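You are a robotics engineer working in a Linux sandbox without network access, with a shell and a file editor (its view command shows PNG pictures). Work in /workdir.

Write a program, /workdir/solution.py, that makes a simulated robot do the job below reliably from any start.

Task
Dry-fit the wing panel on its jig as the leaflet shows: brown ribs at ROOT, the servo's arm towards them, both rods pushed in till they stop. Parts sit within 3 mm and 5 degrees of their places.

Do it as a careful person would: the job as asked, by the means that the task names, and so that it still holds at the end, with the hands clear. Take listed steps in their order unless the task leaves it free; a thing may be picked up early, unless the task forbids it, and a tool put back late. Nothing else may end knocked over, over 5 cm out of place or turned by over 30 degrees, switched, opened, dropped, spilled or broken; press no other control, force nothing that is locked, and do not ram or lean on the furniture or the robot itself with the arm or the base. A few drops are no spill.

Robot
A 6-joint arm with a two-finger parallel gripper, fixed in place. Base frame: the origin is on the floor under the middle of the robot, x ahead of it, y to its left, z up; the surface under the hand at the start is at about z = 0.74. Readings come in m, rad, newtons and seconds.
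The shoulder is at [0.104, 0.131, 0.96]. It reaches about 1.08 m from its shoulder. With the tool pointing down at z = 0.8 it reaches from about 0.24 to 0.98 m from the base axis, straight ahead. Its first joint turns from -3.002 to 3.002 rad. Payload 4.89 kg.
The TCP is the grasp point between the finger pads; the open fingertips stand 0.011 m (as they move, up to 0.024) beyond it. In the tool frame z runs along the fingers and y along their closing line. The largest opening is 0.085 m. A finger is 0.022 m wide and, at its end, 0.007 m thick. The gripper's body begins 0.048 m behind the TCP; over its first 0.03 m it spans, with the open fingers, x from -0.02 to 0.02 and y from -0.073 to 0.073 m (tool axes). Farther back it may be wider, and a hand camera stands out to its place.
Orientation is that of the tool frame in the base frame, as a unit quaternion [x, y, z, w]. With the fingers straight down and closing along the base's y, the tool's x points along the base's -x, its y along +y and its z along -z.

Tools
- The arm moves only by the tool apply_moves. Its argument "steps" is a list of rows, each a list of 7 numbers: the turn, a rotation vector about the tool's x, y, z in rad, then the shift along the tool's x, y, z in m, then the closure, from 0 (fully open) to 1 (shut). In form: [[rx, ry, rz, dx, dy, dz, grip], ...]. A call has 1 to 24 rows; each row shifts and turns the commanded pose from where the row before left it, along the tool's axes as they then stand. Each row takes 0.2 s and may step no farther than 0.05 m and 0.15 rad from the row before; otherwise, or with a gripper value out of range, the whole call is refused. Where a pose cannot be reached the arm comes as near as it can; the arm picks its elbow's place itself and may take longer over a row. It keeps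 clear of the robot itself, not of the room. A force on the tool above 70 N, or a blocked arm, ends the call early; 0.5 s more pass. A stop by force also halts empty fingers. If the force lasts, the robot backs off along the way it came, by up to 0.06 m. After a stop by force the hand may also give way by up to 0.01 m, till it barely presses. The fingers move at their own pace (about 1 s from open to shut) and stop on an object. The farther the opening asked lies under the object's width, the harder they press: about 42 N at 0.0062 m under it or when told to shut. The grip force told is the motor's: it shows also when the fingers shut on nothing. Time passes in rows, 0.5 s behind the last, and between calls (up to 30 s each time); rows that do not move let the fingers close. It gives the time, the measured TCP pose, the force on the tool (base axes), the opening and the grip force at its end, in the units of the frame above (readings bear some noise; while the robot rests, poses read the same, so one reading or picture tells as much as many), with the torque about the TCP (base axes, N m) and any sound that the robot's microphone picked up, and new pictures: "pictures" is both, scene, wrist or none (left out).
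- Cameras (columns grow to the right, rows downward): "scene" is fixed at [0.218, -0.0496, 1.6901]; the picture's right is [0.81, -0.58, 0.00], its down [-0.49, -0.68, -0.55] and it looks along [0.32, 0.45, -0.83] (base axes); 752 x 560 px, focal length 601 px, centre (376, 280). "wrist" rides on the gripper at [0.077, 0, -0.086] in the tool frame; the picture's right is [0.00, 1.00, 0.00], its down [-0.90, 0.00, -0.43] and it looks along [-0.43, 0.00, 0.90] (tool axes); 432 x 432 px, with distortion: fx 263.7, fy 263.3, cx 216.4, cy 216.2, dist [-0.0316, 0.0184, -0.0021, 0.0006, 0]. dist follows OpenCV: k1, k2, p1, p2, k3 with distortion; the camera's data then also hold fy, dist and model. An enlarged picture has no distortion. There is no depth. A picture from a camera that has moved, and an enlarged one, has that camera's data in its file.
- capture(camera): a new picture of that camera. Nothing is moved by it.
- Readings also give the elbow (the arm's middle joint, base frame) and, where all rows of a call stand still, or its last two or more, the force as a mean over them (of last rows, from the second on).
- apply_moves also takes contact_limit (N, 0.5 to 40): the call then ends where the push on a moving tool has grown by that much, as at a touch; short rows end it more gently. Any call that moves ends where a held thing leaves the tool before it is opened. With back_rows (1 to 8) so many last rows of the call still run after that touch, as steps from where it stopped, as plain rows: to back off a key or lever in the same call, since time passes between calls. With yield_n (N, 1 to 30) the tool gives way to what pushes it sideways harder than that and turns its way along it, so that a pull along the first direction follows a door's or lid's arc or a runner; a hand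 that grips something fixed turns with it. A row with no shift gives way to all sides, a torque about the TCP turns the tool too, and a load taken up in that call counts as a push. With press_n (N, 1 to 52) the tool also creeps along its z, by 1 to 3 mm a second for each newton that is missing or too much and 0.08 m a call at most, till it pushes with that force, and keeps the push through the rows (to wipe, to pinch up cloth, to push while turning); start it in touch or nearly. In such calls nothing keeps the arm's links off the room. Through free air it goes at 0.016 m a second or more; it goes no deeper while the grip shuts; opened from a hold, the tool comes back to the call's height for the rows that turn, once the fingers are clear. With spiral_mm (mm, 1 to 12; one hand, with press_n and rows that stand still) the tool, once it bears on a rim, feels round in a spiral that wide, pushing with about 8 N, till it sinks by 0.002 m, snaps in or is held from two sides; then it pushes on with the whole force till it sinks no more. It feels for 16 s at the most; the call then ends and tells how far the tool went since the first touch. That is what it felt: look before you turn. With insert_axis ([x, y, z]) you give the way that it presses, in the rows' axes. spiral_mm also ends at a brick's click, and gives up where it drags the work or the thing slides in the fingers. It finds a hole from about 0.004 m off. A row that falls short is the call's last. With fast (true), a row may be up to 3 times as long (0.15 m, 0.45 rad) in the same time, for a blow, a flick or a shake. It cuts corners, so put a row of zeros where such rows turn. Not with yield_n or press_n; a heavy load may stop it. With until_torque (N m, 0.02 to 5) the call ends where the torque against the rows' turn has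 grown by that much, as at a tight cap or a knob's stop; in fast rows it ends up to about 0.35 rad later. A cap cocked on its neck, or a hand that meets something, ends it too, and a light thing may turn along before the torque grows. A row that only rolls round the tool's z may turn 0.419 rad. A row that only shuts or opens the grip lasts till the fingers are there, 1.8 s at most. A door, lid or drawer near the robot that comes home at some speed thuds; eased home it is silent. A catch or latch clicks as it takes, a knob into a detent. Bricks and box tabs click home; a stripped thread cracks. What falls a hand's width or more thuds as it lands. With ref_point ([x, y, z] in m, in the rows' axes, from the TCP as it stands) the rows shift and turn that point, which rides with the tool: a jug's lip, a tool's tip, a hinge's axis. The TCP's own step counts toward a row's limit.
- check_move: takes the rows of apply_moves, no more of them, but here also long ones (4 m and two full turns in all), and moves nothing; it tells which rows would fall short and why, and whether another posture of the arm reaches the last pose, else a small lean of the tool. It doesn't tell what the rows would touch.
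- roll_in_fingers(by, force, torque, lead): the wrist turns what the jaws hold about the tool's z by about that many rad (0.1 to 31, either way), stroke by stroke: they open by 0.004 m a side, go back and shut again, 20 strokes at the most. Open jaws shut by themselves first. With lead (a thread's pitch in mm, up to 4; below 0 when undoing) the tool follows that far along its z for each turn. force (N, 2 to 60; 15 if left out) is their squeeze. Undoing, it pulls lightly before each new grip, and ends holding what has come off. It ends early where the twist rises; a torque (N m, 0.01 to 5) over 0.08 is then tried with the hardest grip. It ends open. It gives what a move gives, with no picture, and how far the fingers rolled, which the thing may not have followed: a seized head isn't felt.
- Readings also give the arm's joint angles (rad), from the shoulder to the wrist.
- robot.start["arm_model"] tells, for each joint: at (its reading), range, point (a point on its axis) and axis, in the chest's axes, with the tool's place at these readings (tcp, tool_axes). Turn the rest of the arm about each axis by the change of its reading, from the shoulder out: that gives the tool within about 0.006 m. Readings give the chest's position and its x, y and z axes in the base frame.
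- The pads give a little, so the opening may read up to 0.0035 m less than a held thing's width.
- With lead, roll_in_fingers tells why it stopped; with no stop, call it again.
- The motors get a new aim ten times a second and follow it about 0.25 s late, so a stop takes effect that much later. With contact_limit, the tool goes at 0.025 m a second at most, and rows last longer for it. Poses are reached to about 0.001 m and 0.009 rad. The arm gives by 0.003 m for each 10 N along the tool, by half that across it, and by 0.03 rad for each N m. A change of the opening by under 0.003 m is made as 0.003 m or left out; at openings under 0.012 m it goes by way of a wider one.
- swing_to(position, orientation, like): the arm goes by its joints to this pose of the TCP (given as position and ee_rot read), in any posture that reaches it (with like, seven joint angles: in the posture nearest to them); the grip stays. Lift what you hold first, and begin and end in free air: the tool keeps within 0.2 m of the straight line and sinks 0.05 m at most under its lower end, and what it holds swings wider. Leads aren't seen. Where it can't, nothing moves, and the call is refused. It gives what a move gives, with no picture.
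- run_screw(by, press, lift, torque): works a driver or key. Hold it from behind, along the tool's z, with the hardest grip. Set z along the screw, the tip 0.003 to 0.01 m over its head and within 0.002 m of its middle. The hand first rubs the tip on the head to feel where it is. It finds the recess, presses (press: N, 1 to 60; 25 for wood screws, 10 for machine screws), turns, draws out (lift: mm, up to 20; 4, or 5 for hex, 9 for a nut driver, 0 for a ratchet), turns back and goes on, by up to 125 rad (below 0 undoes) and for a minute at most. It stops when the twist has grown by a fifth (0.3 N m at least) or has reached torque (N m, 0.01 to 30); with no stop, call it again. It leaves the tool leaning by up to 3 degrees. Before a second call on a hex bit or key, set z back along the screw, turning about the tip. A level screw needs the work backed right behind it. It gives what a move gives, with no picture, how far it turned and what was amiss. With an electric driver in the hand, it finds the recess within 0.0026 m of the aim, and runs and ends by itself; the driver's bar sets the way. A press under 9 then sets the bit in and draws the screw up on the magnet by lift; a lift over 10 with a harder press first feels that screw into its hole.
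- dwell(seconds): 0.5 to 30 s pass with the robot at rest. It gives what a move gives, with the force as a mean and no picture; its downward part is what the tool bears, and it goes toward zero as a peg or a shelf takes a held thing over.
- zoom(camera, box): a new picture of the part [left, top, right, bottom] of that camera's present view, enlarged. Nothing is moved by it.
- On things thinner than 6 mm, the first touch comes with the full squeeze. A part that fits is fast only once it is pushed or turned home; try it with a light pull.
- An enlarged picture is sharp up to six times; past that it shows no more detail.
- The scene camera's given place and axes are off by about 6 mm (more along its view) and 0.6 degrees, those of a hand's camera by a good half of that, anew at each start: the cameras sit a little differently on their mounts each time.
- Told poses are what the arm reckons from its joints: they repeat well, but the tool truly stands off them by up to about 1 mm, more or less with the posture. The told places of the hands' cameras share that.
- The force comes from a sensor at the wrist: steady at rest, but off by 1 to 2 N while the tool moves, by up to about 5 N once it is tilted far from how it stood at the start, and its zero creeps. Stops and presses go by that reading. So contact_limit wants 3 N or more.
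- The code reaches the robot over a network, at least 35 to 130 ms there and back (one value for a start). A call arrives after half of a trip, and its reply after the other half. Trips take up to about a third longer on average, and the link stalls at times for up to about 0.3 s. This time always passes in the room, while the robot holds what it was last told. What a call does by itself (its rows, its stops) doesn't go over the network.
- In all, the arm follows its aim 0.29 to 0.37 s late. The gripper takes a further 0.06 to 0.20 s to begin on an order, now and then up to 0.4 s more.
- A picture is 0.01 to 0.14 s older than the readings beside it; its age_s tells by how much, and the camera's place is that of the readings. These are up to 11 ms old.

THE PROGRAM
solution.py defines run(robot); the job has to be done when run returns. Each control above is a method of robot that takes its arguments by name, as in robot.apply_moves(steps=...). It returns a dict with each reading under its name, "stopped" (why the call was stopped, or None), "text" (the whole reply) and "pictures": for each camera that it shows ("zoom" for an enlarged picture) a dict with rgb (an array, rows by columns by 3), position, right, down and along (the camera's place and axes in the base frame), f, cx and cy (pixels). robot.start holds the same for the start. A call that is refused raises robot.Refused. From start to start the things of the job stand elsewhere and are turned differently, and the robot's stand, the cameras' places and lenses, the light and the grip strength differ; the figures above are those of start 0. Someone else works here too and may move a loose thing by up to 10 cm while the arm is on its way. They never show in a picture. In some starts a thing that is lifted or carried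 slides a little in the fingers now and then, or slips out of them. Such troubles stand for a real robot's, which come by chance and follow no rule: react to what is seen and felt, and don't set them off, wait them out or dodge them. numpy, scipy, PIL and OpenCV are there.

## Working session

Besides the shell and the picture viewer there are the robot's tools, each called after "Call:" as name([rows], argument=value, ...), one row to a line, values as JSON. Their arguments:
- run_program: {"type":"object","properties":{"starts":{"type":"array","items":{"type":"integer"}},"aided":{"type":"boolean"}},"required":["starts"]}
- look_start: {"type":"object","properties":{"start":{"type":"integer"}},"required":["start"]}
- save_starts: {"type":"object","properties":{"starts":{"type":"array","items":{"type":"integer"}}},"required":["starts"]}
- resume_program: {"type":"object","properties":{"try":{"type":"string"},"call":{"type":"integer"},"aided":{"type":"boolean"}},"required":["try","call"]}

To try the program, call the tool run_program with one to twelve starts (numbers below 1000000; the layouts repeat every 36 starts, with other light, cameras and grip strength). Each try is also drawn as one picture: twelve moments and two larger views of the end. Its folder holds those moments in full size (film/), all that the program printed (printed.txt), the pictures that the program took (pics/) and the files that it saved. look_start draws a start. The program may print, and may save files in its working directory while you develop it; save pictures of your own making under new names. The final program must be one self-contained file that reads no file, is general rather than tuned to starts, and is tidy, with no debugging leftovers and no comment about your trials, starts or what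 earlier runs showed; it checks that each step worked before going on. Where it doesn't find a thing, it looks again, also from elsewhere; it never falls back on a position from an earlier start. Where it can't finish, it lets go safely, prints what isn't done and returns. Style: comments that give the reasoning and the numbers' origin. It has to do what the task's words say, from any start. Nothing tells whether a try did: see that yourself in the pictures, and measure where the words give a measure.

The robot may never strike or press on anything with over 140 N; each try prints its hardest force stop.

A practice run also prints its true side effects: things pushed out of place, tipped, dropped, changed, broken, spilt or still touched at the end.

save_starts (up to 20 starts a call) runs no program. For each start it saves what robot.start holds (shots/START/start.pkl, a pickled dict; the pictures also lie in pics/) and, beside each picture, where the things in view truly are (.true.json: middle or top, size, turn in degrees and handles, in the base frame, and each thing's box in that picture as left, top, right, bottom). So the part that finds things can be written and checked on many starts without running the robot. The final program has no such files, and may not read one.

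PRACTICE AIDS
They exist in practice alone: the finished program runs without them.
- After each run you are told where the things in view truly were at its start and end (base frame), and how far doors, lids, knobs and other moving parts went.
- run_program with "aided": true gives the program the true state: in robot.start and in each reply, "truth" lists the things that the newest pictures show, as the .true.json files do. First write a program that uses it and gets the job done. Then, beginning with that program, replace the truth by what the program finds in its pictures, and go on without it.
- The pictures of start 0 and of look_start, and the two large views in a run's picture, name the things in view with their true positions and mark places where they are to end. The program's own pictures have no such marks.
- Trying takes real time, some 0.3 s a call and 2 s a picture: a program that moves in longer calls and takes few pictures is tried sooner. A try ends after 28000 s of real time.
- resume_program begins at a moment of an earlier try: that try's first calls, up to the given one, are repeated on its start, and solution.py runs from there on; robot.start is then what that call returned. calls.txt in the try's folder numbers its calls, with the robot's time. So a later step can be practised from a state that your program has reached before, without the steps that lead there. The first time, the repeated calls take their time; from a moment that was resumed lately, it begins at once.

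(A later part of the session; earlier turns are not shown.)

```bash
cd /workdir; cat src/40_search.py src/60_grip.py
```

```text
# ---------------------------------------------------------------------------------------------
# Finding things
# ---------------------------------------------------------------------------------------------

class Plan:
    """A view from above of the level z, between two corners, pieced together from pictures.
    Each spot is taken from the camera that stood most nearly over it."""

    def __init__(self, pictures, low, high, z, pitch):
        self.low, self.z, self.pitch = np.asarray(low, float), z, pitch
        x, y = np.meshgrid(*[np.arange(a, b, pitch) for a, b in zip(low, high)])
        self.points = points = np.dstack([x, y, np.full_like(x, z)])
        self.rgb, nearest = np.zeros(points.shape, np.float32), np.full(x.shape, np.inf)
        for picture in pictures:
            pixels = picture.project(points)
            away = np.linalg.norm(points - picture.eye, axis=2)
            better = ((pixels > -1) & (pixels < picture.limit + 3)).all(2) & (away < nearest)
            self.rgb[better], nearest[better] = picture.colours(pixels)[better], away[better]

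    def bars(self, image, length, width, count):
        """The best places (score, x, y, degrees) for a bar that is bright in the image and has
        darker ground on both sides and at both ends."""
        def blur(picture, along, across):
            return cv2.blur(picture, [2 * int(side / self.pitch / 2) + 1 for side in (along, across)])

        def beside(picture, distance, axis):
            return np.maximum(*[np.roll(picture, side * round(distance / self.pitch), axis)
                                for side in (-1, 1)])

        rim = min(2 + width / 12, 6)
        found, size = [], np.array(image.shape[::-1])
        # Half a step of the angle moves the bar's ends by a third of its width.
        steps = int(np.clip(180 / np.degrees(4 / 3 * min(width, 12) / length), 45, 180))
        for degrees in np.arange(steps) * 180 / steps:
            warp = cv2.getRotationMatrix2D((0, 0), degrees, 1)
            corners = np.array([(0, 0), size * (1, 0), size * (0, 1), size]) @ warp[:, :2].T
            warp[:, 2] = 20 - corners.min(0)
            turned = cv2.warpAffine(image, warp, (np.ptp(corners, axis=0) + 40).astype(int))
            core = blur(turned, 4 * rim, max(0.7 * width, width - 8))
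            ridge = core - beside(blur(turned, 4 * rim, rim), width / 2 + 1.5 * rim, 0)
            ends = beside(blur(np.maximum(ridge, 0), 2 * rim, 0), length / 2 + 3 * rim, 1)
            score = blur(ridge, length, 0) - 0.3 * ends
            for _ in range(count):
                _, best, _, (column, row) = cv2.minMaxLoc(score)
                spot = cv2.invertAffineTransform(warp) @ (column, row, 1)
                found.append((best, *(self.low + self.pitch * spot), degrees))
                half = (np.array([0.6 * length, width / 2 + 4]) / self.pitch).astype(int)
                cv2.rectangle(score, (column, row) - half, (column, row) + half, -1, cv2.FILLED)
        kept = []
        for bar in sorted(found, reverse=True):
            offsets = [carry(inverse(shift(*other[1:3]) @ turn("z", other[3])), (*bar[1:3], 0))
                       for other in kept]
            if all(abs(along) > 0.6 * length or abs(across) > width / 2 + 5 + abs(along) / 10
                   for along, across, _ in offsets):
                kept.append(bar)
            if len(kept) == count:
                break
        return kept


def spot_jig(pictures, low, high, z, pitch):
    """The jig's rough pose, but for its two ends: a white oblong of the board's size. Or None."""
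    plan = Plan(pictures, low, high, z, pitch)
    palest = plan.rgb.min(2)
    white = np.clip(palest / (np.percentile(palest, 99) + 1) / 0.3 - 1.3, 0, 1).astype(np.float32)
    score, x, y, degrees = plan.bars(white, BOARD[1], BOARD[0], 1)[0]
    return shift(x, y, z) @ turn("z", degrees - 90) if score > 0.45 else None


def fit_jig(pose, pictures, spread, bodies=(), mount_spread=(1e-3, 1e-4)):
    """Refines the jig's pose by its printed lines and its pegs. Gives the pose, the camera's
    mounting error and the share of the lines found. Both spreads are (mm, degrees)."""
    sigmas = np.repeat([spread[0], np.radians(spread[1]), mount_spread[0], np.radians(mount_spread[1])], 3)
    hand = pictures[0].owner
    mount = hand.mount_error

    def project(marks, change):
        return marks.picture.project(carry(pose @ from_vector(change[:6]), marks.points),
                                     marks.picture.told @ mount @ from_vector(change[6:]))

    change, evidence = np.zeros(12), Evidence()
    for reach, tries in ((np.clip(4 * spread[0], 3, 12), 6), (3, 0)):
        marks = [line_marks(p, pose @ from_vector(change[:6]), bodies, reach) for p in pictures]
        marks = [m for m in marks if m]
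        if marks:
            change, evidence = solve(marks, project, sigmas, change, tries)
            hand.mount_error = mount @ from_vector(change[6:])
    return pose @ from_vector(change[:6]), evidence.share


def colour_share(kind, pose, pictures, bodies=()):
    """How much of the part shows in its own colours, judged by the patch that does worst."""
    shares, seen_tints = [], []
    for points, colours in kind.patches:
        points = carry(pose, points)
        tints = [p.owner.tint(colour) for p in pictures if len(colour := p.samples(points, bodies))]
        if tints:
            # The lamp's glare can bleach a patch in one view, so the best view counts for half.
            views = [likeness(view, colours).mean() for view in tints if 3 * len(view) > max(map(len, tints))]
            shares.append((likeness(np.concatenate(tints), colours).mean() + max(views)) / 2)
            seen_tints += tints
    if not shares:
        return 0.0
    if kind.name.endswith("rib"):
        # In shade a pale rib is as dark as a brown one, but it stays yellower: this mix of the
        # two hues is about 0 for pale wood and 0.15 for brown wood in any light.
        redness = np.median(np.concatenate(seen_tints) @ (1, 0.55, 0))
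        debug("redness", redness, np.median(np.concatenate(seen_tints), 0))
        if (redness > 0.075) != (kind.name == "brown rib"):
            return 0.5 * min(shares)
    return min(shares)


def best_match(kind, poses, pictures, spread, bodies=()):
    """The part as it shows in the pictures, fitted from whichever of the poses does best."""
    matches = []
    for pose in poses:
        pose, evidence = fit(kind.solid, kind.colours, pose, pictures, spread, bodies)
        part = Part(kind, pose, evidence.share, colour_share(kind, pose, pictures, bodies), evidence.crossing)
        # A side with few edges would win by its share alone. In doubt, a part stands upright.
        matches.append((max(evidence.surplus, 1e-3 * part.edges) * part.colour * (1.15 if part.upright else 1), part))
    debug("match", kind.name, *["%.2f/%.2f/%d" % (m.edges, m.colour, e) for e, m in matches])
    return max(matches, key=lambda match: match[0])[1]


def centred(part, pictures, bodies):
    """A long part's edges look the same when it is shifted along itself. This gives its pose,
    shifted by up to 50 mm to where its colours begin and end."""
    solid = part.kind.solid
    if solid.size[0] < 100:
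        return part.pose
    steps = int(solid.size[0] / 2)
    axis = carry(part.pose, solid.middle + np.outer(2 * np.arange(steps + 50) - steps - 49, (1, 0, 0)))
    votes = np.zeros(len(axis))
    for picture in pictures:
        tints = picture.owner.tint(picture.colours(picture.project(axis)[None]))[0]
        votes += picture.sees(axis, bodies) * (likeness(tints, part.kind.colours) - 0.4)
    shifts = np.arange(-50, 51, 2)
    # The small charge on the shift keeps the pose where the pictures don't tell.
    merits = np.convolve(votes, np.ones(steps), "valid") - 0.08 * np.abs(shifts)
    return part.pose @ shift(shifts[merits.argmax()])


def identify(part, pictures, bodies, anyhow):
    """The best match near the part's pose: on any of its sides, and either way round. With
    anyhow, it may also lean on something."""
    kind = part.kind
    match = best_match(kind, [part.pose], pictures, (2, 1.5, 3, 2, 1.5, 0.5 + 200 / kind.solid.size[0]), bodies)
    # White on white, a fitted part shows too little to tell its sides apart anew.
    rounds = 0 if part.place is not None and match.sure else 3
    for round_ in range(rounds):
        last = match
        middle = Part(kind, centred(match, pictures, bodies))
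        poses = kind.laid(middle.ground, [np.eye(4), *kind.sides, *kind.leanings * anyhow])
        if anyhow:                      # what it rests on isn't known
            poses = [shift(*middle.middle - carry(pose, kind.solid.middle)) @ pose for pose in poses]
        spread = (4, 3, 5, 9, 4, 2) if anyhow and round_ == 0 else (3, 1.5, 3, 4, 2, 1)
        match = best_match(kind, [match.pose, *poses], pictures, spread, bodies)
        if np.abs(match.corners - last.corners).max() < 2 or match.score < 0.05:
            break
    return best_match(kind, [match.pose], pictures, (2, 1, 1, 3, 1, 1), bodies)


def search(wanted, pictures, plan, clutter, known, guess=False):
    """Finds parts of the wanted kinds (a list, with repeats) other than the known parts. With
    guess, it also gives faint matches, which are then to be looked at closely."""
    tints = pictures[0].owner.tint(cv2.GaussianBlur(plan.rgb, (0, 0), 0.7)).astype(np.float32)
    # The leaflet's drawings would pass for parts.
    allowed = plan.rgb.any(2) & ~clutter.at(clutter.paper, plan.points)
    found, faint = [], []

    def missing(kind):
        return wanted.count(kind) - sum(part.kind is kind for part in found)

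    def grounds(colours, size, count, where=True):
        image = (likeness(tints, colours) * (allowed & where)).astype(np.float32)
        return [shift(x, y, plan.z - 7) @ turn("z", degrees)
                for strength, x, y, degrees in plan.bars(image, *size, count) if strength > 0.18]

    def candidates(kind, lies):
        size, colours = np.abs(lies[0][:2, :3]) @ kind.solid.size, kind.colours
        if kind.name == "servo":        # its red label sets it apart from all other dark things
            size, colours = (18, 18), SERVO_LABEL
        count = missing(kind) + sum(part.kind is kind for part in known + found) + 3
        if kind.name == "black rod":    # a rack's edge would pass for it
            spots = grounds(colours, size, count, ~clutter.at(clutter.racks, plan.points))
        else:
            spots = grounds(colours, size, count)
        if kind.rod:                    # it hardly stands out from its cradle
            spots += [clutter.cradle @ shift(0, side * CRADLE_PITCH / 2) for side in (-1, 1)]
        for ground in spots:
            debug("bar", kind.name, len(lies), np.round([*ground[:3, 3], heading(ground)]))
            yield best_match(kind, kind.laid(ground, lies), pictures, (4, 3, 7, 3, 2, 1 + 150 / size[0]))

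    # Most parts stand upright; those that aren't found so are looked for on their sides.
    for upright in (True, False):
        matches = [match for kind in dict.fromkeys(wanted) if missing(kind) and (upright or kind.sides)
                   for match in candidates(kind, [np.eye(4)] if upright else kind.sides)]
        for match in sorted(matches, key=lambda match: -match.score):
            if any(map(match.overlaps, known + found)) or clutter.explains(match):
                continue
            if match.sure and missing(match.kind):
                found.append(match)
            elif guess and match.score > 0.04:
                faint.append(match)
    return found + faint


# ---------------------------------------------------------------------------------------------
# Choosing a grip
# ---------------------------------------------------------------------------------------------

@dataclass
class Grip:
    tool: np.ndarray                # the tool's pose in the part's axes while it holds it
    approach: np.ndarray            # the same before the fingers close, when it may lean sideways
    width: float
    cost: float
    balanced: bool                  # whether it is upright and over the part's centre of weight
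    opening: float = None
    goal: np.ndarray = None

    @property
    def release(self):
        """The opening that lets the part go. Under 12 mm the fingers would open wider first."""
        return max(self.width + 5, 13)


def grips_on(part):
    """Every way to hold the part from above as it lies, the more natural the cheaper."""
    kind, solid = part.kind, part.kind.solid
    # A small part also fits between the fingers lengthwise.
    for way in (0, 90) if solid.size[0] < 70 else (0,):
        bearing = inverse(part.squared) @ part.bearing @ turn("z", way)
        points = carry(inverse(bearing), solid.points)
        centre, origin = carry(inverse(bearing), [solid.centroid(), (0, 0, solid.middle[2])])[:, 0]
        for station in np.add(kind.stations, origin):
            between = points[np.abs(points[:, 0] - station) < 11]
            if len(between):
                # Held off its centre of weight, a part that slides in the fingers also tips.
                yield from grips_at(part, bearing, station, between, abs(station - centre) / 12 + way / 45)


def grips_at(part, bearing, station, between, cost):
    """The grips at one station along the bearing, where the pads face the points between."""
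    bottom, top = between[:, 2].min(), between[:, 2].max()
    depths = part.kind.depths if part.upright else (min(top - bottom - 0.8, 20), (top - bottom) / 2)
    # A thin part swings square to fingers that lean sideways; a wide one would stay askew.
    sides = (0, -5, 5, -9, 9) if np.ptp(between[:, 1]) < 8.5 else (0,)
    for (rank, depth), flip, pitch, side in itertools.product(
            enumerate(depths), (0, 180), (0, -12, 12, -25, 25, -35, 35, -42, 42), sides):
        held = between[between[:, 2] > top - depth - 1, 1]
        if np.ptp(held) < min(part.kind.solid.size) / 2:    # just the servo's arm, or a post
            continue
        tips = bearing @ shift(station, (held.min() + held.max()) / 2, top - depth)
        tool = turn("y", pitch) @ turn("z", flip) @ DOWN @ shift(z=-fingertip(np.ptp(held)))
        # The camera sees less of the part where it leans down towards it.
        tilt = abs(pitch) / (6 if (pitch < 0) == (flip == 0) else 10) + abs(side) / 2
        yield Grip(tips @ tool, tips @ turn("x", side) @ tool, np.ptp(held), cost + rank + tilt,
                   balanced=cost < 0.4 and not (tilt or rank))


def crowding(bench, part, pose, gap):
    """A cost for the gripper at this pose: infinite if it would touch the table, the jig, a part
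    or something tall, and growing as it comes near them or goes into a rack."""
    gripper = bench.hand.gripper(gap)
    points, back = carry(pose, gripper.points), inverse(pose)
    if points[:, 2].min() < bench.table - 0.6 or bench.clutter.hits(points):
        return np.inf
    room = 3.0
    for solid, place in [(JIG, bench.jig), *bench.bodies(points[points[:, 2] < pose[2, 3] + 50], but=part)]:
        room = min(solid.clearance(carry(inverse(place), points), room),
                   gripper.clearance(carry(back @ place, solid.points), room))
        if room < 0.4:
            return np.inf
    bumps = sum(np.linalg.norm(bump - pose[:3, 3]) < 25 for bump in bench.bumps)
    return 1.5 * (3 - room) + 0.4 * bench.clutter.rack_depth(points) + 4 * bumps


def choose_grip(bench, part, goals=(), balanced=False):
    """The cheapest grip that is clear and in reach both where the part lies and at one of the
    goals (poses of the part; none means anywhere). None if there is no such grip."""
    lying, best = part.squared, None
    for grip in sorted(grips_on(part), key=lambda grip: grip.cost):
        if best and grip.cost >= best.cost:
            break
        pose = lying @ grip.approach
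        if (balanced and not grip.balanced) or not (reachable(pose) and reachable(shift(z=50) @ pose)):
            continue
        grip.cost += abs(posture(pose)[1]) / 200
        cost, grip.opening = min((crowding(bench, part, pose, gap) + (grip.width + 12 - gap) / 4, gap)
                                 for gap in (grip.width + 12, grip.release))
        if np.isfinite(cost) and goals:
            costs = [crowding(bench, part, goal @ grip.tool, grip.release) + abs(posture(goal @ grip.tool)[1]) / 200
                     if reachable(shift(z=70) @ goal @ grip.tool) else np.inf for goal in goals]
            cost, grip.goal = cost + min(costs), goals[np.argmin(costs)]
        grip.cost += cost
        if grip.cost < (best.cost if best else np.inf):
            best = grip
    return best
```

```bash
cd /workdir; cat src/50_bench.py
```

```text
# ---------------------------------------------------------------------------------------------
# The bench: where the jig, the parts and everything else stand
# ---------------------------------------------------------------------------------------------

STATED_TABLE = 740
# The stretch of bench that belongs to this kit, in the jig's axes.
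WORK_AREA = box((-270, 420), (-560, 490), (0, 0))


def lean(pose, pivot, degrees):
    """The pose, leant towards the robot about the pivot, which brings far things into reach."""
    bearing = shift(*pivot) @ turn("z", np.degrees(np.arctan2(pivot[1], pivot[0])))
    return bearing @ turn("y", -degrees) @ inverse(bearing) @ pose


class Clutter:
    """Maps of what isn't part of the kit: racks, the leaflet, other people's things."""

    def __init__(self, plan, hand, jig):
        self.low, self.pitch, self.table = plan.low, plan.pitch, jig[2, 3] - BOARD[2]
        tints = hand.tint(cv2.GaussianBlur(plan.rgb, (0, 0), 1))
        self.bare = np.linalg.norm((tints - hand.table_tint)[..., :2], axis=2) < 0.14
        self.bare &= plan.rgb.any(2)
        dark = (likeness(tints, FIXTURE) > 0.5) & plan.rgb.any(2)
        self.racks = self.filtered(self.filtered(dark, cv2.MORPH_OPEN, 11), cv2.MORPH_DILATE, 9) > 0
        self.things = self.filtered(~self.bare & ~dark & plan.rgb.any(2), cv2.MORPH_CLOSE, 8)
        self.erase(carry(jig, JIG.extremes), 12)
        # Leaflets are the only things behind the jig and the ribs' rack that fill a square of 60 mm.
        filled = cv2.blur(self.things.astype(np.float32), [int(60 / self.pitch)] * 2) > 0.8
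        filled = self.filtered(filled & (plan.points[..., 0] > jig[0, 3] + 130), cv2.MORPH_DILATE, 60)
        self.leaflet = np.cumsum(filled & self.things, axis=1) > 0
        self.paper = self.filtered(self.leaflet, cv2.MORPH_DILATE, 14) > 0
        _, x, y, degrees = plan.bars(dark.astype(np.float32), *CRADLE, 1)[0]
        self.cradle = shift(x, y, self.table + CRADLE_SEAT) @ turn("z", degrees)
        self.heights = None

    def filtered(self, image, operation, width):
        return cv2.morphologyEx(image.astype(np.uint8), operation, np.ones([int(width / self.pitch)] * 2))

    def erase(self, corners, margin):
        outline = cv2.convexHull(((corners[:, :2] - self.low) / self.pitch).astype(np.int32))
        cv2.fillConvexPoly(self.things, outline, 0)
        cv2.polylines(self.things, [outline], True, 0, int(2 * margin / self.pitch))

    def rate_heights(self, parts):
        """What is left besides the parts may be 70 mm high. A leaflet is 265 mm high and leans
        back by 0.6 mm for each mm of height. All get a margin of 10 mm."""
        for part in parts:
            self.erase(part.corners, 8)
        wedge = np.minimum(np.cumsum(self.leaflet, axis=1) * self.pitch / 0.6, 275)
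        heights = np.where(self.leaflet, wedge, 70 * self.filtered(self.things, cv2.MORPH_OPEN, 16))
        self.heights = cv2.dilate(heights.astype(np.float32), np.ones([int(20 / self.pitch)] * 2))

    def at(self, image, points):
        cells = np.round((points[..., :2] - self.low) / self.pitch).astype(int)
        cells = np.clip(cells, 0, np.array(image.shape[::-1]) - 1)
        return image[cells[..., 1], cells[..., 0]]

    def in_cradle(self, point):
        return (np.abs(carry(inverse(self.cradle), point)[:2]) < np.divide(CRADLE, 2)).all()

    def explains(self, part):
        """Whether a sighting may be just the edge of the leaflet or, for a rod, that of a rack."""
        if self.at(self.paper, part.axis).mean() > 0.7:
            return True
        return part.kind.rod and self.at(self.racks, part.axis).mean() > 0.8 and not self.in_cradle(part.middle)

    def hits(self, points):
        """Whether any of the points may touch something tall. Nothing is known of what stands
        more than 80 mm to the left and right of the map: it may be a wall."""
        half = len(self.bare) * self.pitch / 2
        beyond = np.abs(points[:, 1] - self.low[1] - half) > half + 80
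        heights = np.where(beyond, np.inf, self.at(self.heights, points))
        return ((heights > 0) & (points[:, 2] < self.table + heights)).any()

    def rack_depth(self, points):
        """How deep the points may go into a rack: with their pegs, racks are 18 mm high."""
        return (self.table + 19 - points[self.at(self.racks, points), 2]).max(initial=0)


class Bench:
    def __init__(self, hand):
        self.hand, self.parts = hand, []
        self.jig = self.clutter = None
        self.bumps = []                 # where the fingers met something that wasn't foreseen

    @property
    def table(self):
        return self.jig[2, 3] - BOARD[2]

    def bodies(self, near, but=None, margin=60):
        """The solids and poses of the parts that come within the margin of the points' box."""
        low, high = near.min(0) - margin, near.max(0) + margin
        return [(part.kind.solid, part.pose) for part in self.parts if part is not but
                and (part.corners.max(0) > low).all() and (part.corners.min(0) < high).all()]

    def around(self, part):
        """What may hide or touch the part."""
        return [(JIG, self.jig), *self.bodies(part.corners, but=part)]

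    # Getting about ---------------------------------------------------------------------------

    def go(self, target, level, load=np.empty((0, 3))):
        """Takes the hand to the target by a way at that level or higher on which neither the
        gripper nor its load (points in the tool's axes) meets anything tall."""
        hand = self.hand
        points = np.vstack([hand.gripper(hand.gap).points[::3], load])

        def clear(way):
            poses = [blend(start, end, share) for start, end in zip(way, way[1:-1])
                     for share in np.linspace(0, 1, 12)]
            inside = all(np.hypot(*pose[:2, 3]) > 300 and reachable(pose, 10) for pose in way[1:-2])
            return inside and not any(self.clutter.hits(carry(pose, points)) for pose in poses)

        ways = [hand.way(target, level + rise, retreat)
                for rise in (0, 50, 120, 250) for retreat in (0, 50, 100, 170)]
        way = next(filter(clear, ways), None) if self.clutter else ways[0]
        if way is None:
            raise Mishap("there is no clear way for the arm")
        if len(load):                   # it may have slid in the fingers and hang lower
            stop = hand.move(*way[:-1]) or hand.move(target, stride=4, contact_limit=6)
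        else:
            stop = hand.move(*way)
        if stop:
            raise Mishap(f"the arm was stopped on its way ({stop})")

    def hover(self, pose):
        """Takes the empty hand to a pose from which to look, as near to this one as it reaches."""
        for _ in range(5):
            if not reachable(pose, 30):
                pose = lean(pose, (pose @ CAMERA)[:3, 3], 5)
        while not reachable(pose, 30) and np.hypot(*pose[:2, 3]) > 500:
            pose = shift(*-10 * unit(pose[:2, 3])) @ pose
        self.go(pose, STATED_TABLE + 120)

    # The jig ---------------------------------------------------------------------------------

    def find_jig(self):
        """Spots the jig in the scene camera, else in the wrist camera, and then makes sure of it
        from right above. The hand stays over the leaflet's height until the jig is known."""
        hand, level = self.hand, STATED_TABLE + BOARD[2]
        above = shift(450, 0, STATED_TABLE + 340) @ DOWN
        for bearing in (None, 0, 25, -25, 50, -50):
            if bearing is not None:
                self.go(turn("z", bearing) @ above, above[2, 3])
            for picture in (hand.scene(), hand.picture()):
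                rough = spot_jig([picture], (200, -900), (1100, 900), level, 4)
                if rough is None:
                    continue
                self.go(shift(*rough[:2, 3] - (30, 0), above[2, 3]) @ DOWN, above[2, 3])
                view = hand.picture()
                rough = spot_jig([view], rough[:2, 3] - 260, rough[:2, 3] + 260, level, 2)
                if rough is None:
                    continue
                views = [view, *[hand.enlarged((x, 140), 216) for x in (130, 302)]]
                rough = fit(BARE_BOARD, [], rough, views, (5, 5, 5, 0.5, 0.5, 1.5))[0]
                # The spars' lines lie off centre, which tells ROOT from TIP.
                self.jig, score = max((fit_jig(rough @ turn("z", way), views, (1, 0.2))
                                       for way in (0, 180)), key=lambda found: found[1])
                debug("jig", to_vector(self.jig), score)
                if score > 0.4:
                    return views
        raise Trouble("the jig is nowhere to be seen")

    def calibrate(self, views):
        """Finds how the camera truly sits on the hand, and the jig to a tenth of a millimetre,
        from views of the jig with the hand turned and tilted."""
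        hand = self.hand
        # The turns grow by degrees, so that the error never shows as a jump from one printed
        # line to the next, which is only 3.7 mm away.
        for x, y, z, yaw, pitch in ((-10, 0, 170, 0, 0), (-10, 0, 130, 12, 10), (-10, 0, 110, 35, 22),
                                    (0, -20, 100, 90, 0), (0, -40, 100, 90, -25), (-20, 0, 100, -20, -20),
                                    (0, 30, 100, -90, -20), (0, 0, 110, -90, 20)):
            self.hover(self.jig @ shift(x, y, z) @ turn("z", yaw) @ turn("y", pitch) @ DOWN)
            views += [hand.picture(), hand.enlarged((216, 130), 216)]
            self.jig, score = fit_jig(self.jig, views, (2, 0.4), mount_spread=(2, 0.4))
        debug("calibrate", to_vector(self.jig), score, to_vector(hand.mount_error) * [1, 1, 1, 1e3, 1e3, 1e3])
        if score < 0.4:
            raise Trouble("the jig's lines don't agree between the views")
        spots = carry(self.jig, [(x, y, 0) for x in range(-60, 61, 20) for y in range(-132, 133, 44)])
        ring = carry(self.jig, [(x, y, -BOARD[2]) for x in (-180, -150, -120, 125) for y in range(-160, 161, 20)])
        # The first view shows the jig with the table round it, and sets the brightness. Its white
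        # may be overexposed, so the hue comes from wherever the jig isn't.
        whites = np.concatenate([view.samples(spots) for view in views])
        hue = np.median(unit(whites[whites.max(1) < 245]), 0)
        hand.white = hue * (np.median(views[0].samples(spots), 0) / hue).max()
        hand.table_tint = hand.tint(np.median(views[0].samples(ring), 0))
        debug("white", hand.white, np.median(views[0].samples(spots), 0), hand.table_tint)

    # The parts -------------------------------------------------------------------------------

    def overfly(self, area, aside=0):
        """Pictures that cover the area (corners in the jig's axes), mostly twice over."""
        hand, pictures = self.hand, []
        first, last = np.clip([area[:, 1].min() + 50, area[:, 1].max() - 80], -510, 410)
        rows = np.linspace(first, last, max(2, 1 + int(np.ceil((last - first) / 150))))
        if carry(inverse(self.jig), hand.aim[:3, 3])[1] > rows.mean():
            rows = rows[::-1]
        hand.open_to(FULL_GAP)
        for y in rows:
            # From this height the picture's two upper quarters cover 650 by 300 mm of bench.
            # Beside the leaflet there is less bench to cover.
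            x = np.interp(y, (-150, 300), (85, 20)) + aside
            self.hover(self.jig @ shift(x, y - 50, 325) @ turn("z", -90) @ DOWN)
            pictures += [hand.enlarged((x, 108), 216) for x in (108, 324)]
        return pictures

    def plan(self, pictures, area, height):
        corners = carry(self.jig, area)
        return Plan(pictures, corners.min(0)[:2], corners.max(0)[:2], self.table + height, 1.25)

    def survey(self, wanted):
        """Maps the bench and finds the wanted parts, which stand on the table or in racks."""
        pictures = self.overfly(WORK_AREA)
        plan = self.plan(pictures, WORK_AREA, 16)
        clutter = Clutter(plan, self.hand, self.jig)
        self.parts = search(wanted, pictures, plan, clutter, [])
        clutter.rate_heights(self.parts)
        self.clutter = clutter
        debug_plan(plan, clutter)

    def find(self, kind, last_seen=None):
        """Finds one more part of the kind: first near where it was, then anywhere, then from
        elsewhere. It may lie on the table, on the jig or on what is fitted there."""
        passes = [(WORK_AREA, 0), (WORK_AREA, -70)]
        if last_seen is not None:
            x, y, _ = carry(inverse(self.jig), last_seen)
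            reach = 130 + kind.solid.size[0] / 2
            near = box((x - reach, x + reach), (y - reach, y + reach), (0, 0))
            passes.insert(0, (np.clip(near, WORK_AREA[0], WORK_AREA[-1]), 0))
        for area, aside in passes:
            pictures = self.overfly(area, aside)
            matches = [match for height in (8, 26, 46) for match in search(
                [kind], pictures, self.plan(pictures, area, height), self.clutter, self.parts, guess=True)]
            for part in sorted(matches, key=lambda match: -match.score)[:5]:
                debug("try", part.middle, part.edges, part.colour)
                if self.confirm(part, anyhow=True) and not any(map(part.overlaps, self.parts)):
                    self.parts.append(part)
                    return part
        raise Trouble(f"no further {kind.name} is to be seen")

    def vantage(self, target, bearing, slant):
        """A hand pose whose camera sees the target, slanting by so many degrees along the bearing:
        the nearest and most upright one that is in reach and clear of everything."""
        gripper = self.hand.gripper(FULL_GAP).points
        for distance, degrees in itertools.product((210, 260, 320, 380), range(0, 46, 5)):
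            eye = shift(*target) @ turn("z", bearing) @ turn("y", -slant) @ shift(z=distance)
            pose = shift(*eye[:3, 3]) @ turn("z", bearing) @ DOWN @ shift(*-CAMERA[:3, 3])
            pose = lean(pose, target, degrees)
            points = carry(pose, gripper)
            if (reachable(pose, 25) and np.hypot(*pose[:2, 3]) > 300 and points[:, 2].min() > self.table + 75
                    and not self.clutter.hits(points - (0, 0, 15))):
                return distance + 3 * degrees, pose
        return np.inf, None

    def inspect(self, part):
        """Close pictures of the part, taken across its length at two slants."""
        hand, options = self.hand, []
        for side in (-90, 90):
            costs, poses = zip(*[self.vantage(part.middle, heading(part.bearing) + side, slant)
                                 for slant in (28, -6)])
            if np.isfinite(sum(costs)):
                options.append((sum(costs) + 0.2 * abs(posture(poses[0])[1]), poses))
        pictures = []
        for pose in min(options, key=lambda option: option[0])[1] if options else ():
            self.go(pose, self.table + 110)
            if hand.gap < FULL_GAP - 2:
                hand.open_to(FULL_GAP)
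            pictures += self.close_ups(part)
        return pictures

    def close_ups(self, part):
        """Enlarged pictures that between them show the whole part."""
        corners = carry(inverse(self.hand.pose @ CAMERA), part.corners)
        pixels = PICTURE_SIZE / 2 + FOCAL_LENGTH * corners[:, :2] / corners[:, 2:]
        low, high = np.clip([pixels.min(0) - 22, pixels.max(0) + 22], 0, PICTURE_SIZE)
        count = 1 + int(high[0] - low[0] > 260)
        size = max((high[0] - low[0]) / count, high[1] - low[1], PICTURE_SIZE / 5)
        return [self.hand.enlarged((x, (low[1] + high[1]) / 2), size)
                for x in np.linspace(low[0], high[0], 2 * count + 1)[1::2]]

    def confirm(self, part, anyhow=False):
        """Looks closely at a part and settles its pose, its side and which way round it lies.
        With anyhow, it may also lean on something. Returns whether it is there."""
        for _ in range(3):
            pictures, before = self.inspect(part), part.middle
            if not pictures:
                return False
            match = identify(part, pictures, self.around(part), anyhow)
            if part.kind.rod:
                match = self.at_rest(match, pictures, self.around(part))
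            if not match.sure or self.sunk(match) or self.clutter.explains(match):
                return False
            part.pose, part.edges, part.colour = match.pose, match.edges, match.colour
            if np.linalg.norm(part.middle - before) < 8:
                break
        return True

    def at_rest(self, rod, pictures, bodies):
        """A rod's shading hides its outline, which puts its height out by up to 2 mm. So if it
        is about level and as high as the table or the cradle holds it, it is fitted just so."""
        radius = rod.kind.solid.size[2] / 2
        rest = self.table + CRADLE_SEAT * self.clutter.in_cradle(rod.middle)
        if np.abs(rod.axis[:, 2] - radius - rest).max() > 5:
            return rod
        level = shift(*rod.middle[:2], rest) @ turn("z", heading(rod.bearing))
        return best_match(rod.kind, [level], pictures, (2, 1, 0.1, 0.1, 0.05, 1), bodies)

    def sunk(self, part):
        """Whether a sighting puts the part into the table or the jig's board."""
        in_board = BARE_BOARD.distance(carry(inverse(self.jig), part.corners))
        return part.corners[:, 2].min() < self.table - 4 or (in_board < -3).sum() > 1

    def free_spots(self, kind):
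        """Ground frames on bare table in front of the jig, with room for a part and the fingers."""
        half = kind.solid.size[0] / 2 + 15
        patch = np.array([(x, y, 0) for x in np.linspace(-half, half, 30) for y in range(-40, 41, 8)])
        for y, x in itertools.product((0, -80, 80, -160, 160, -240, 240), (-165, -195, -220)):
            ground = self.jig @ shift(x, y, -BOARD[2]) @ turn("z", 90)
            points = carry(ground, patch)
            if (self.clutter.at(self.clutter.bare, points).mean() > 0.97
                    and all(np.hypot(*(carry(pose, solid.points)[:, None] - points)[..., :2].T).min() > 8
                            for solid, pose in self.bodies(points) if solid is not kind.solid)):
                yield ground
```

```bash
cd /workdir; cat src/70_job.py; cat dev/off.py dev/ed.py
```

```text
# ---------------------------------------------------------------------------------------------
# The job
# ---------------------------------------------------------------------------------------------

ROD_START = 96      # a rod's nose stands 8 mm before the first rib when it is this far out
ROD_LEFT = 27       # the fingers stand 4 mm before the jig's end stops when it is this far out
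SHUT = 1.5          # the thinnest part reads as 4 mm between the fingers, and nothing as under 1 mm


class Job:
    def __init__(self, robot):
        self.hand = Hand(robot)
        self.bench = Bench(self.hand)
        self.kit = make_kit()
        self.part = self.grip = None    # what the hand holds, and how
        self.held = None                # that part's pose in the tool's axes, as last seen

    # Taking and carrying ---------------------------------------------------------------------

    def take(self, part, grip):
        """Grips and lifts the part. Returns whether it lies between the pads as planned."""
        hand, bench, kind = self.hand, self.bench, part.kind
        debug("plan", to_vector(part.squared @ grip.approach @ inverse(DOWN)) * [1, 1, 1, 57, 57, 57], grip.cost, grip.opening, grip.width)
        hand.open_to(grip.opening)
        # A last look from just above, in case someone has moved it meanwhile.
        bench.go(shift(z=45) @ part.squared @ grip.approach, bench.table + 110)
        match = best_match(kind, [part.pose], [hand.picture()], (0.5, 0.7, 0.4, 1, 0.2, 0.3), bench.around(part))
        debug("hover", to_vector(inverse(part.pose) @ match.pose) * [1, 1, 1, 57, 57, 57])
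        if match.edges < 0.4 * part.edges and match.colour < 0.6 * part.colour:
            raise self.snag(part, part.squared @ grip.approach, f"the {kind.name} is no longer where it was")
        part.pose = match.pose
        pose = part.squared @ grip.approach
        over = part.corners[:, 2].max() + 10 + fingertip(grip.opening) - pose[2, 3]
        stop = (hand.move(shift(z=min(over, 45)) @ pose, stride=5, contact_limit=5)
                or hand.move(pose, stride=1.5, contact_limit=4))
        if stop and hand.pose[2, 3] > pose[2, 3] + 1.5:
            raise self.snag(part, pose, f"the fingers met something on their way down to the {kind.name}")
        if hand.force[2] > 3:
            hand.move(shift(z=1) @ hand.aim)
        picture = hand.picture()
        hand.open_to(0)
        debug("grip", stop and "stop", hand.gap, grip.width, hand.reading["grip_force"], hand.force, (picture.hand - pose)[:3, 3])
        # The pads centre the part and square it up; its length, height and slope stay as they were.
        off = to_vector(inverse(pose) @ picture.hand)
        if hand.gap < SHUT:
            hand.open_to(grip.opening)
            raise self.snag(part, pose, f"the fingers shut on nothing at the {kind.name}")
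        self.part, self.grip = part, grip
        self.held = inverse(grip.tool @ from_vector(off * (1, 0, 1, 0, 1, 0)))
        as_planned, grip.width = abs(hand.gap - grip.width) < 3, hand.gap
        if hand.move(shift(z=20) @ hand.aim, stride=3, contact_limit=10):
            self.check_hold()
            self.let_go()
            raise self.snag(part, pose, f"the {kind.name} is stuck")
        part.snags = 0
        return as_planned

    def snag(self, part, pose, what):
        """Notes that the part could not be taken at this pose of the tool."""
        part.snags += 1
        self.bench.bumps.append(pose[:3, 3])
        return Mishap(what)

    def check_hold(self):
        hand, part = self.hand, self.part
        part.pose = hand.pose @ self.held
        if hand.gap < SHUT:
            part.edges = 0
            self.part = None
            raise Mishap(f"the {part.kind.name} is not between the fingers")

    def carry_to(self, pose):
        """Takes the held part to the pose, 12 mm over the highest thing near its way."""
        hand, bench, solid = self.hand, self.bench, self.part.kind.solid
        tools = (hand.aim, pose @ inverse(self.held))
        load = carry(self.held, solid.points[::3])
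        hanging = max(-(np.vstack([load, hand.gripper(hand.gap).points]) @ tool[2, :3]).min() for tool in tools)
        ends = np.array([(*tool[:2, 3], bench.table) for tool in tools])
        near = bench.bodies(ends, but=self.part, margin=np.linalg.norm(load, axis=1).max() + 25)
        # The cradle and the tray's post are lower than a spar on the jig.
        top = max([bench.jig[2, 3] + 14, *[carry(at, body.extremes)[:, 2].max() for body, at in near]])
        try:
            bench.go(tools[1], top + 12 + hanging, load)
        finally:
            self.check_hold()

    def sight(self, slides, margin):
        """Measures how the part sits in the fingers. It may have slid down by one of the slides
        (mm), if that explains the picture better by the margin (a factor)."""
        hand, kind = self.hand, self.part.kind
        self.check_hold()
        # This square shows the part from the fingers to 100 mm before them.
        picture = hand.enlarged((216, 170), 220)
        pose = picture.hand @ self.held
        match = best_match(kind, [pose], [picture], (0.6, 0.2, 0.3, 0.3, 0.3, 0.2))
        slid = [best_match(kind, [shift(z=-slide) @ pose], [picture], (1, 0.2, 1.2, 0.5, 1, 0.2)) for slide in slides]
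        best = max([match, *slid], key=lambda other: other.edges * (margin if other is match else 1))
        debug("held", to_vector(inverse(pose) @ best.pose) * [1, 1, 1, 57, 57, 57], match.edges, *[m.edges for m in slid])
        debug_truth(hand, Part(kind, pose), best)
        if best is not match: debug("SLID", (best.pose - pose)[2, 3])
        self.held = inverse(picture.hand) @ best.pose

    def offsets(self, goal):
        """How the held part stands off the goal (a pose in the jig's axes): the move in the base
        frame that would take it there, and how far its corners are off along the jig's axes."""
        bench, part = self.bench, self.part
        self.check_hold()
        picture = self.hand.picture()
        part.pose = picture.hand @ self.held
        # The arm's reckoning is off by up to 1 mm, so the jig is fitted anew in the same picture.
        jig, score = fit_jig(bench.jig, [picture], (0.25, 0.04), bench.bodies(carry(bench.jig, JIG.extremes)))
        misses = carry(inverse(jig), part.corners) - carry(goal, part.kind.solid.extremes)
        debug("   jig", to_vector(inverse(bench.jig) @ jig)[:3], score, "miss", misses.mean(0), np.ptp(misses, axis=0) / 2)
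        return jig @ goal @ inverse(part.pose), misses

    def line_up(self, goal, leeway, retreat):
        """Brings the held part to within leeway of the goal. The arm ignores shifts under 1 mm
        and turns under half a degree, so it goes away (by retreat) and comes back. Each turn
        lands up to 0.3 degrees off, so the tool isn't turned again once its heading is good."""
        hand = self.hand
        for attempt in range(8):
            correction, misses = self.offsets(goal)
            allowed = np.multiply(leeway, 1 + attempt / 8)
            if (np.abs(misses) < allowed).all():
                return
            target = blend(hand.aim, correction @ hand.aim, 1 if attempt == 0 else 0.7)
            away = retreat @ target @ turn("z", 1.5)
            if (np.ptp(misses, axis=0) < 1.3 * allowed).all():
                share = 0.9 if np.abs(misses.mean(0)).max() > 1 else 0.6
                target = shift(*-share * self.bench.jig[:3, :3] @ misses.mean(0)) @ hand.aim
                away = retreat @ target
            hand.move(away, target, stride=6)

    def let_go(self):
        hand = self.hand
        self.part.pose = hand.pose @ self.held
        hand.open_to(self.grip.release)
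        self.part = None
        hand.move(shift(z=45) @ hand.aim, stride=8)

    # Laying a part ready ---------------------------------------------------------------------

    def parking(self, lie):
        """A pose over bare table that the hand can give the held part, turned by lie."""
        hand, bench, kind = self.hand, self.bench, self.part.kind
        for ground in bench.free_spots(kind):
            tools = []
            for way in (0, 180):
                tool = kind.laid(ground @ turn("z", way), [lie])[0] @ inverse(self.held)
                lowest = carry(tool, hand.gripper(hand.gap).points)[:, 2].min()
                tool = shift(z=max(bench.table + 0.5 - lowest, 0)) @ tool
                # Leant back by over 45 degrees, the wrist would come down on the table's edge.
                if (reachable(tool) and tool[0, 2] < 0.7
                        and np.isfinite(crowding(bench, self.part, tool, hand.gap))):
                    tools.append(tool)
            if tools:
                return min(tools, key=lambda tool: abs(posture(tool)[1])) @ self.held
        raise Mishap(f"there is no bare table on which to lay the {kind.name}")

    def park(self, lie):
        """Lowers the held part onto bare table until it, or the fingertips, touch."""
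        self.carry_to(shift(z=22) @ self.parking(lie))
        self.hand.move(shift(z=-34) @ self.hand.aim, stride=1.5, contact_limit=4)
        self.check_hold()

    def stand_up(self):
        """Rights a thin part that is held flat, by its edges. The hand tips up until the part
        stands on its foot on the lower pad and leans by 24 degrees: more than it takes to topple
        a spar (16), and less than it takes to slide. The fingers open a little, it falls towards
        the palm, and they shut on its faces."""
        hand, bench, solid = self.hand, self.bench, self.part.kind.solid
        # The hand tips towards the robot, in front of the jig. Its wrist then hangs 180 mm
        # under the TCP, and has to clear the wing.
        spot = carry(bench.jig, (-150, 0, 250))
        outward = shift(*spot) @ turn("z", np.degrees(np.arctan2(spot[1], spot[0])))
        rolled = DOWN @ turn("z", -90 if self.held[1, 2] > 0 else 90)
        self.carry_to(outward @ rolled @ self.held)
        stop = hand.move(outward @ turn("y", 114) @ rolled)
        if not stop:
            hand.open_to(self.grip.width + 4)
            hand.open_to(0)
        debug("topple", stop, hand.gap)
        toppled = hand.gap < solid.size[1] + 2
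        if toppled:
            station = carry(inverse(self.held), (0, 0, 0))[0]
            foot = shift(z=fingertip(solid.size[1]) - 3.2)
            self.held = foot @ turn("z", 180 * (self.held[0, 0] > 0)) @ inverse(DOWN) @ shift(-station)
            self.grip.width = solid.size[1]
        hand.move(outward @ rolled)
        self.check_hold()
        self.park(self.part.lie)
        if toppled:
            # Its foot is 3 mm inside the fingertips: it drops that far, and is squared up again.
            hand.open_to(self.grip.release)
            hand.open_to(0)
        self.let_go()

    def lay_ready(self, part):
        """Takes one step towards having the part upright, with room for the fingers."""
        kind, lie = part.kind, part.lie
        thin = kind.solid.size[1] < 5
        flat = thin and abs(part.pose[2, 1]) > 0.98
        grip = choose_grip(self.bench, part, balanced=True) if flat else None
        grip = grip or choose_grip(self.bench, part)
        if grip is None:
            part.snags += 2
            raise Mishap(f"there is no room for the fingers round the {kind.name}")
        as_planned = self.take(part, grip)
        if as_planned and flat and grip.balanced:
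            self.stand_up()
            return
        # How it now lies in a hand that points straight down.
        lie = Part(kind, DOWN @ self.held).lie if not as_planned else lie
        if not thin and not part.upright and as_planned:
            # Let go at 55 degrees, a stout part falls onto its next side.
            lie = max((turn("x", degrees) @ lie for degrees in (55, -55)), key=lambda lie: lie[2, 2])
        self.park(lie)
        self.let_go()

    # Fitting ---------------------------------------------------------------------------------

    def lower(self, place, depth, force):
        """Lowers the held part until it meets that force. Returns how high it then stands."""
        self.hand.move(shift(z=-depth) @ self.hand.aim, stride=1, contact_limit=force)
        left = self.offsets(place)[1][:, 2].max()
        debug("down", force, left)
        return left

    def set_down(self, place):
        """Lowers the held part into its place. Where it lands on a rim, it is lifted and tried
        again a little to one side."""
        hand, bench, kind = self.hand, self.bench, self.part.kind
        over = shift(z=kind.entry + 2.5) @ place
        # Under this height it stands between its guides, and can be let go and looked at.
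        guided = min(0.55 * kind.entry, 4.5)
        self.carry_to(bench.jig @ shift(z=8) @ over)
        self.sight((4, 8, 12), 1.12)
        for x, y in ((0, 0), (0, 0), (0, 0.5), (0, -0.5), (0.5, 0), (-0.5, 0)):
            self.line_up(shift(x, y) @ over, (0.35, 0.35, 1.5), shift(2, 2, 5))
            start = hand.aim
            left = self.lower(place, kind.entry + 7, 4)
            if 1.8 < left < 8.5:
                # It stands on the slots' bevels, which need some 8 N to push the arm aside.
                left = self.lower(place, left + 6, 10)
            if left > guided:
                # Or it is home, and hangs lower in the fingers than was thought.
                self.sight([left] if left < 12 else [], 1.03)
                left = self.offsets(place)[1][:, 2].max()
            if left < guided:
                self.part.place = place
                self.let_go()
                return
            hand.move(shift(z=(start - hand.aim)[2, 3]) @ hand.aim, stride=5)
        raise Mishap(f"the {kind.name} will not go into its place")

    def thread(self, place):
        """Threads the held rod through the brown ribs as far as the fingers can follow."""
        hand, bench, part = self.hand, self.bench, self.part
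        forward, before = bench.jig[:3, 1], shift(y=-ROD_START) @ place
        self.carry_to(bench.jig @ shift(z=8) @ before)
        self.sight((4, 8), 1.2)
        for x, z in ((0, 0), (0, 0), (0, 1.2), (0, -1.2), (1, 0), (-1, 0), (0, 2.5), (0, -2.5)):
            self.line_up(shift(x, 0, z) @ before, (0.45, 1.5, 0.6), shift(*-5 * forward + (2, 0, 2)))
            start = hand.aim
            stop = hand.move(shift(*(ROD_START - ROD_LEFT) * forward) @ start, stride=1.5, contact_limit=6)
            gone = (hand.pose - start)[:3, 3] @ forward
            debug("thread", stop and stop[:40], hand.force, gone)
            self.offsets(place)
            if carry(inverse(bench.jig), part.middle)[1] > place[1, 3] - ROD_LEFT - 8:
                self.let_go()
                return
            hand.move(shift(*-gone * forward) @ hand.aim, stride=4)
        raise Mishap(f"the {part.kind.name} will not go through the holes")

    def push_home(self, rod, place):
        """Pushes the rod's tail with the side of the shut fingers until it stops."""
        hand, bench = self.hand, self.bench
        forward = bench.jig[:3, 1]
        x, home, z = carry(place, rod.kind.solid.middle)
        left = home - carry(inverse(bench.jig), rod.middle)[1]
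        # The fingers are 22 mm wide, and start 8 mm behind the tail.
        tips = bench.jig @ shift(x, home - left - ROD_LENGTH / 2 - 19, z - 5)
        behind = min([tips @ turn("z", way) @ DOWN @ shift(z=-fingertip(0)) for way in (-90, 90)],
                     key=lambda pose: abs(posture(pose)[1] - posture(hand.aim)[1]))
        hand.open_to(0)
        bench.go(shift(z=20) @ behind, behind[2, 3] + 60)
        if hand.move(behind, stride=2, contact_limit=4):
            raise Mishap(f"the fingers met something behind the {rod.kind.name}")
        stop = hand.move(shift(*(left + 13) * forward) @ behind, stride=1, contact_limit=5)
        debug("push", stop and stop[:40], hand.force, carry(inverse(bench.jig), hand.pose[:3, 3]))
        rod.pose, rod.place = bench.jig @ place, place
        back = shift(*-8 * forward) @ hand.aim
        hand.move(back, shift(z=45) @ back, stride=10)

    def misfit(self, part, place):
        """How far the part's ends are off their places along the jig's axes, at most."""
        kind = part.kind
        pose = inverse(self.bench.jig) @ part.pose
        ends = kind.solid.middle + np.outer((-0.5, 0.5), (kind.solid.size[0], 0, 0))
        if not kind.rod and pose[2, 2] < np.cos(np.radians(8)):
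            return np.full(3, np.inf)
        return min((np.abs(carry(pose, way) - carry(place, ends)).max(0)
                    for way in [ends, ends[::-1]][:1 + kind.symmetric]), key=max)

    def advance(self, part, place):
        """Takes the next step that brings the part to its place."""
        bench, kind = self.bench, part.kind
        if kind.rod and (self.misfit(part, place) < (3, 60, 4)).all():
            self.push_home(part, place)
            return
        places = [place, place @ turn("z", 180)] if kind.symmetric else [place]
        goals = [bench.jig @ shift(y=-ROD_LEFT * kind.rod) @ way for way in places]
        grip = choose_grip(bench, part, goals) if part.upright else None
        if grip is None:
            self.lay_ready(part)
            return
        place = places[[goal is grip.goal for goal in goals].index(True)]
        if not self.take(part, grip):
            raise Mishap(f"the {kind.name} sits askew between the fingers")
        if kind.rod:
            self.thread(place)
            self.push_home(part, place)
        else:
            self.set_down(place)

    def fetch(self, kind, part):
        """The part (or else the handiest loose one of its kind), as a close look now shows it."""
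        bench = self.bench
        if part is None or part.snags >= 4:
            # What can't be taken time and again may be no part at all, so another is looked for.
            part = min((other for other in bench.parts if other.kind is kind and other.place is None
                        and other.snags < 4), default=None,
                       key=lambda other: (not other.upright, np.linalg.norm(other.middle - bench.jig[:3, 3])))
        if part is None:
            return bench.find(kind)
        if part.edges and bench.confirm(part):
            return part
        if part in bench.parts:
            bench.parts.remove(part)
        return bench.find(kind, part.middle)

    def free_hand(self):
        """After a mishap: lays down what is held, and rises clear."""
        hand = self.hand
        try:
            if self.part:
                self.check_hold()
                self.park(self.part.lie)
        except Trouble:
            pass
        if self.part:
            self.let_go()
        hand.move(shift(z=max(self.bench.table + 110 - hand.aim[2, 3], 0)) @ hand.aim, stride=15)

    def fit(self, kind, place, part=None):
        """Works on a part until a close look shows it in its place."""
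        for _ in range(25):
            try:
                part = self.fetch(kind, part)
                debug("seen", self.hand.robot.n, carry(inverse(self.bench.jig), part.middle).round(1), "h%d tilt %d" % (heading(part.bearing), np.degrees(np.arccos(part.pose[2, 2]))), part.edges, part.colour, "mis %.1f" % self.misfit(part, place).max(), seen_truth(self.hand, part))
                # The task allows 3 mm; the rest is kept for the error of the look.
                if self.misfit(part, place).max() < 2.2:
                    part.place = place
                    return
                part.place = None
                self.advance(part, place)
            except Mishap as mishap:
                print(f"Trying again: {mishap}.")
                debug("MISHAP", mishap)
                self.free_hand()
        raise Trouble(f"the {kind.name} could not be fitted")
import sys,json,glob,pickle,time; sys.path.insert(0,'/workdir')
import solution
from solution import *
from PIL import Image,ImageDraw
class FakeRobot:
    start={'ee_rot':[0,1,0,0],'position':[.6,0,1],'finger_gap':.0852}
def load(f,hand,gap=None):
    d=json.load(open(f[:-4]+'.json')); d['rgb']=np.array(Image.open(f).convert('RGB'))
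    p=Picture(d,hand); p.file=f
    if gap is not None: p.gap=gap
    return p
NAMES={'root rib':'brown rib','wing joiner rod':'black rod','locating rod':'steel rod'}
KIT={k.name:k for k in make_kit()}
def truth(s):
    out=[]
    for t in json.load(open(glob.glob(f'/workdir/shots/{s%36}/pics/*scene*.true.json')[0]))['things']:
        k=KIT[NAMES.get(t['name'],t['name'])]; yaw=t['yaw']
        if 'rib' in k.name or 'plate' in k.name: yaw+=90
        if 'trailing' in k.name: yaw+=180
        out.append((k,shift(*np.array(t['centre'])*1000)@turn('z',yaw)@turn('x',-90 if t['tilt']>60 else 0)@shift(*-k.solid.middle),t))
    return out
def draw(p,items,scale=2,crop=None):
    im=Image.fromarray(np.clip(p.rgb,0,255).astype(np.uint8)).resize((p.rgb.shape[1]*scale,p.rgb.shape[0]*scale),Image.BICUBIC); d=ImageDraw.Draw(im)
    for solid,pose,col in items:
        w=carry(pose,solid.points); eye=carry(inverse(pose),p.camera[:3,3])
        w=w[~solid.blocks(solid.points,eye)]
        for u,v in (p.project(w)+.5)*scale-.5: d.point((round(u),round(v)),fill=col)
    return im
def montage(ims,cols,out='/tmp/m1.png'):
    w=max(i.width for i in ims);h=max(i.height for i in ims)
    M=Image.new('RGB',(w*cols,h*((len(ims)+cols-1)//cols)))
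    for k,im in enumerate(ims): M.paste(im,(k%cols*w,k//cols*h))
    M.save(out)
np.set_printoptions(precision=2,suppress=True,linewidth=170)
solution.debug=lambda *a: None
import os
def state(run,n=None):
    fs=sorted(glob.glob(f'/workdir/runs/{run}*/s*.pkl'),key=lambda f:int(f.split('/s')[-1][:-4]))
    f=fs[0] if n is None else [x for x in fs if int(x.split('/s')[-1][:-4])<=n][-1]
    job=Job(FakeRobot()); solution.restore(job,f); job.dir=os.path.dirname(f)
    # picture files by call number
    calls=[l.split() for l in open(job.dir+'/calls.txt')]; calls=[int(c[0]) for c in calls if len(c)>3 and c[3] in('zoom','capture')]
    pics=[p for p in sorted(glob.glob(job.dir+'/pics/*.png'),key=lambda p:int(os.path.basename(p).split('_')[0])) if not os.path.basename(p).startswith('000')]
    job.files=dict(zip(calls[len(calls)-len(pics):],pics)); job.K={k.name:k for k in job.kit}
    gaps={int(l.split()[0]):float(l.split('gap ')[1].split()[0]) for l in open(job.dir+'/moves.txt')}
    job.pic=lambda c: load(job.files[c],job.hand,gaps[max(k for k in gaps if k<c)])
    job.pics=lambda a,b: [job.pic(c) for c in sorted(job.files) if a<=c<=b]
    return job
def sub(f,a,b):
    f='/workdir/'+f; s=open(f).read(); assert s.count(a)==1,(f,a,s.count(a)); open(f,'w').write(s.replace(a,b))
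```

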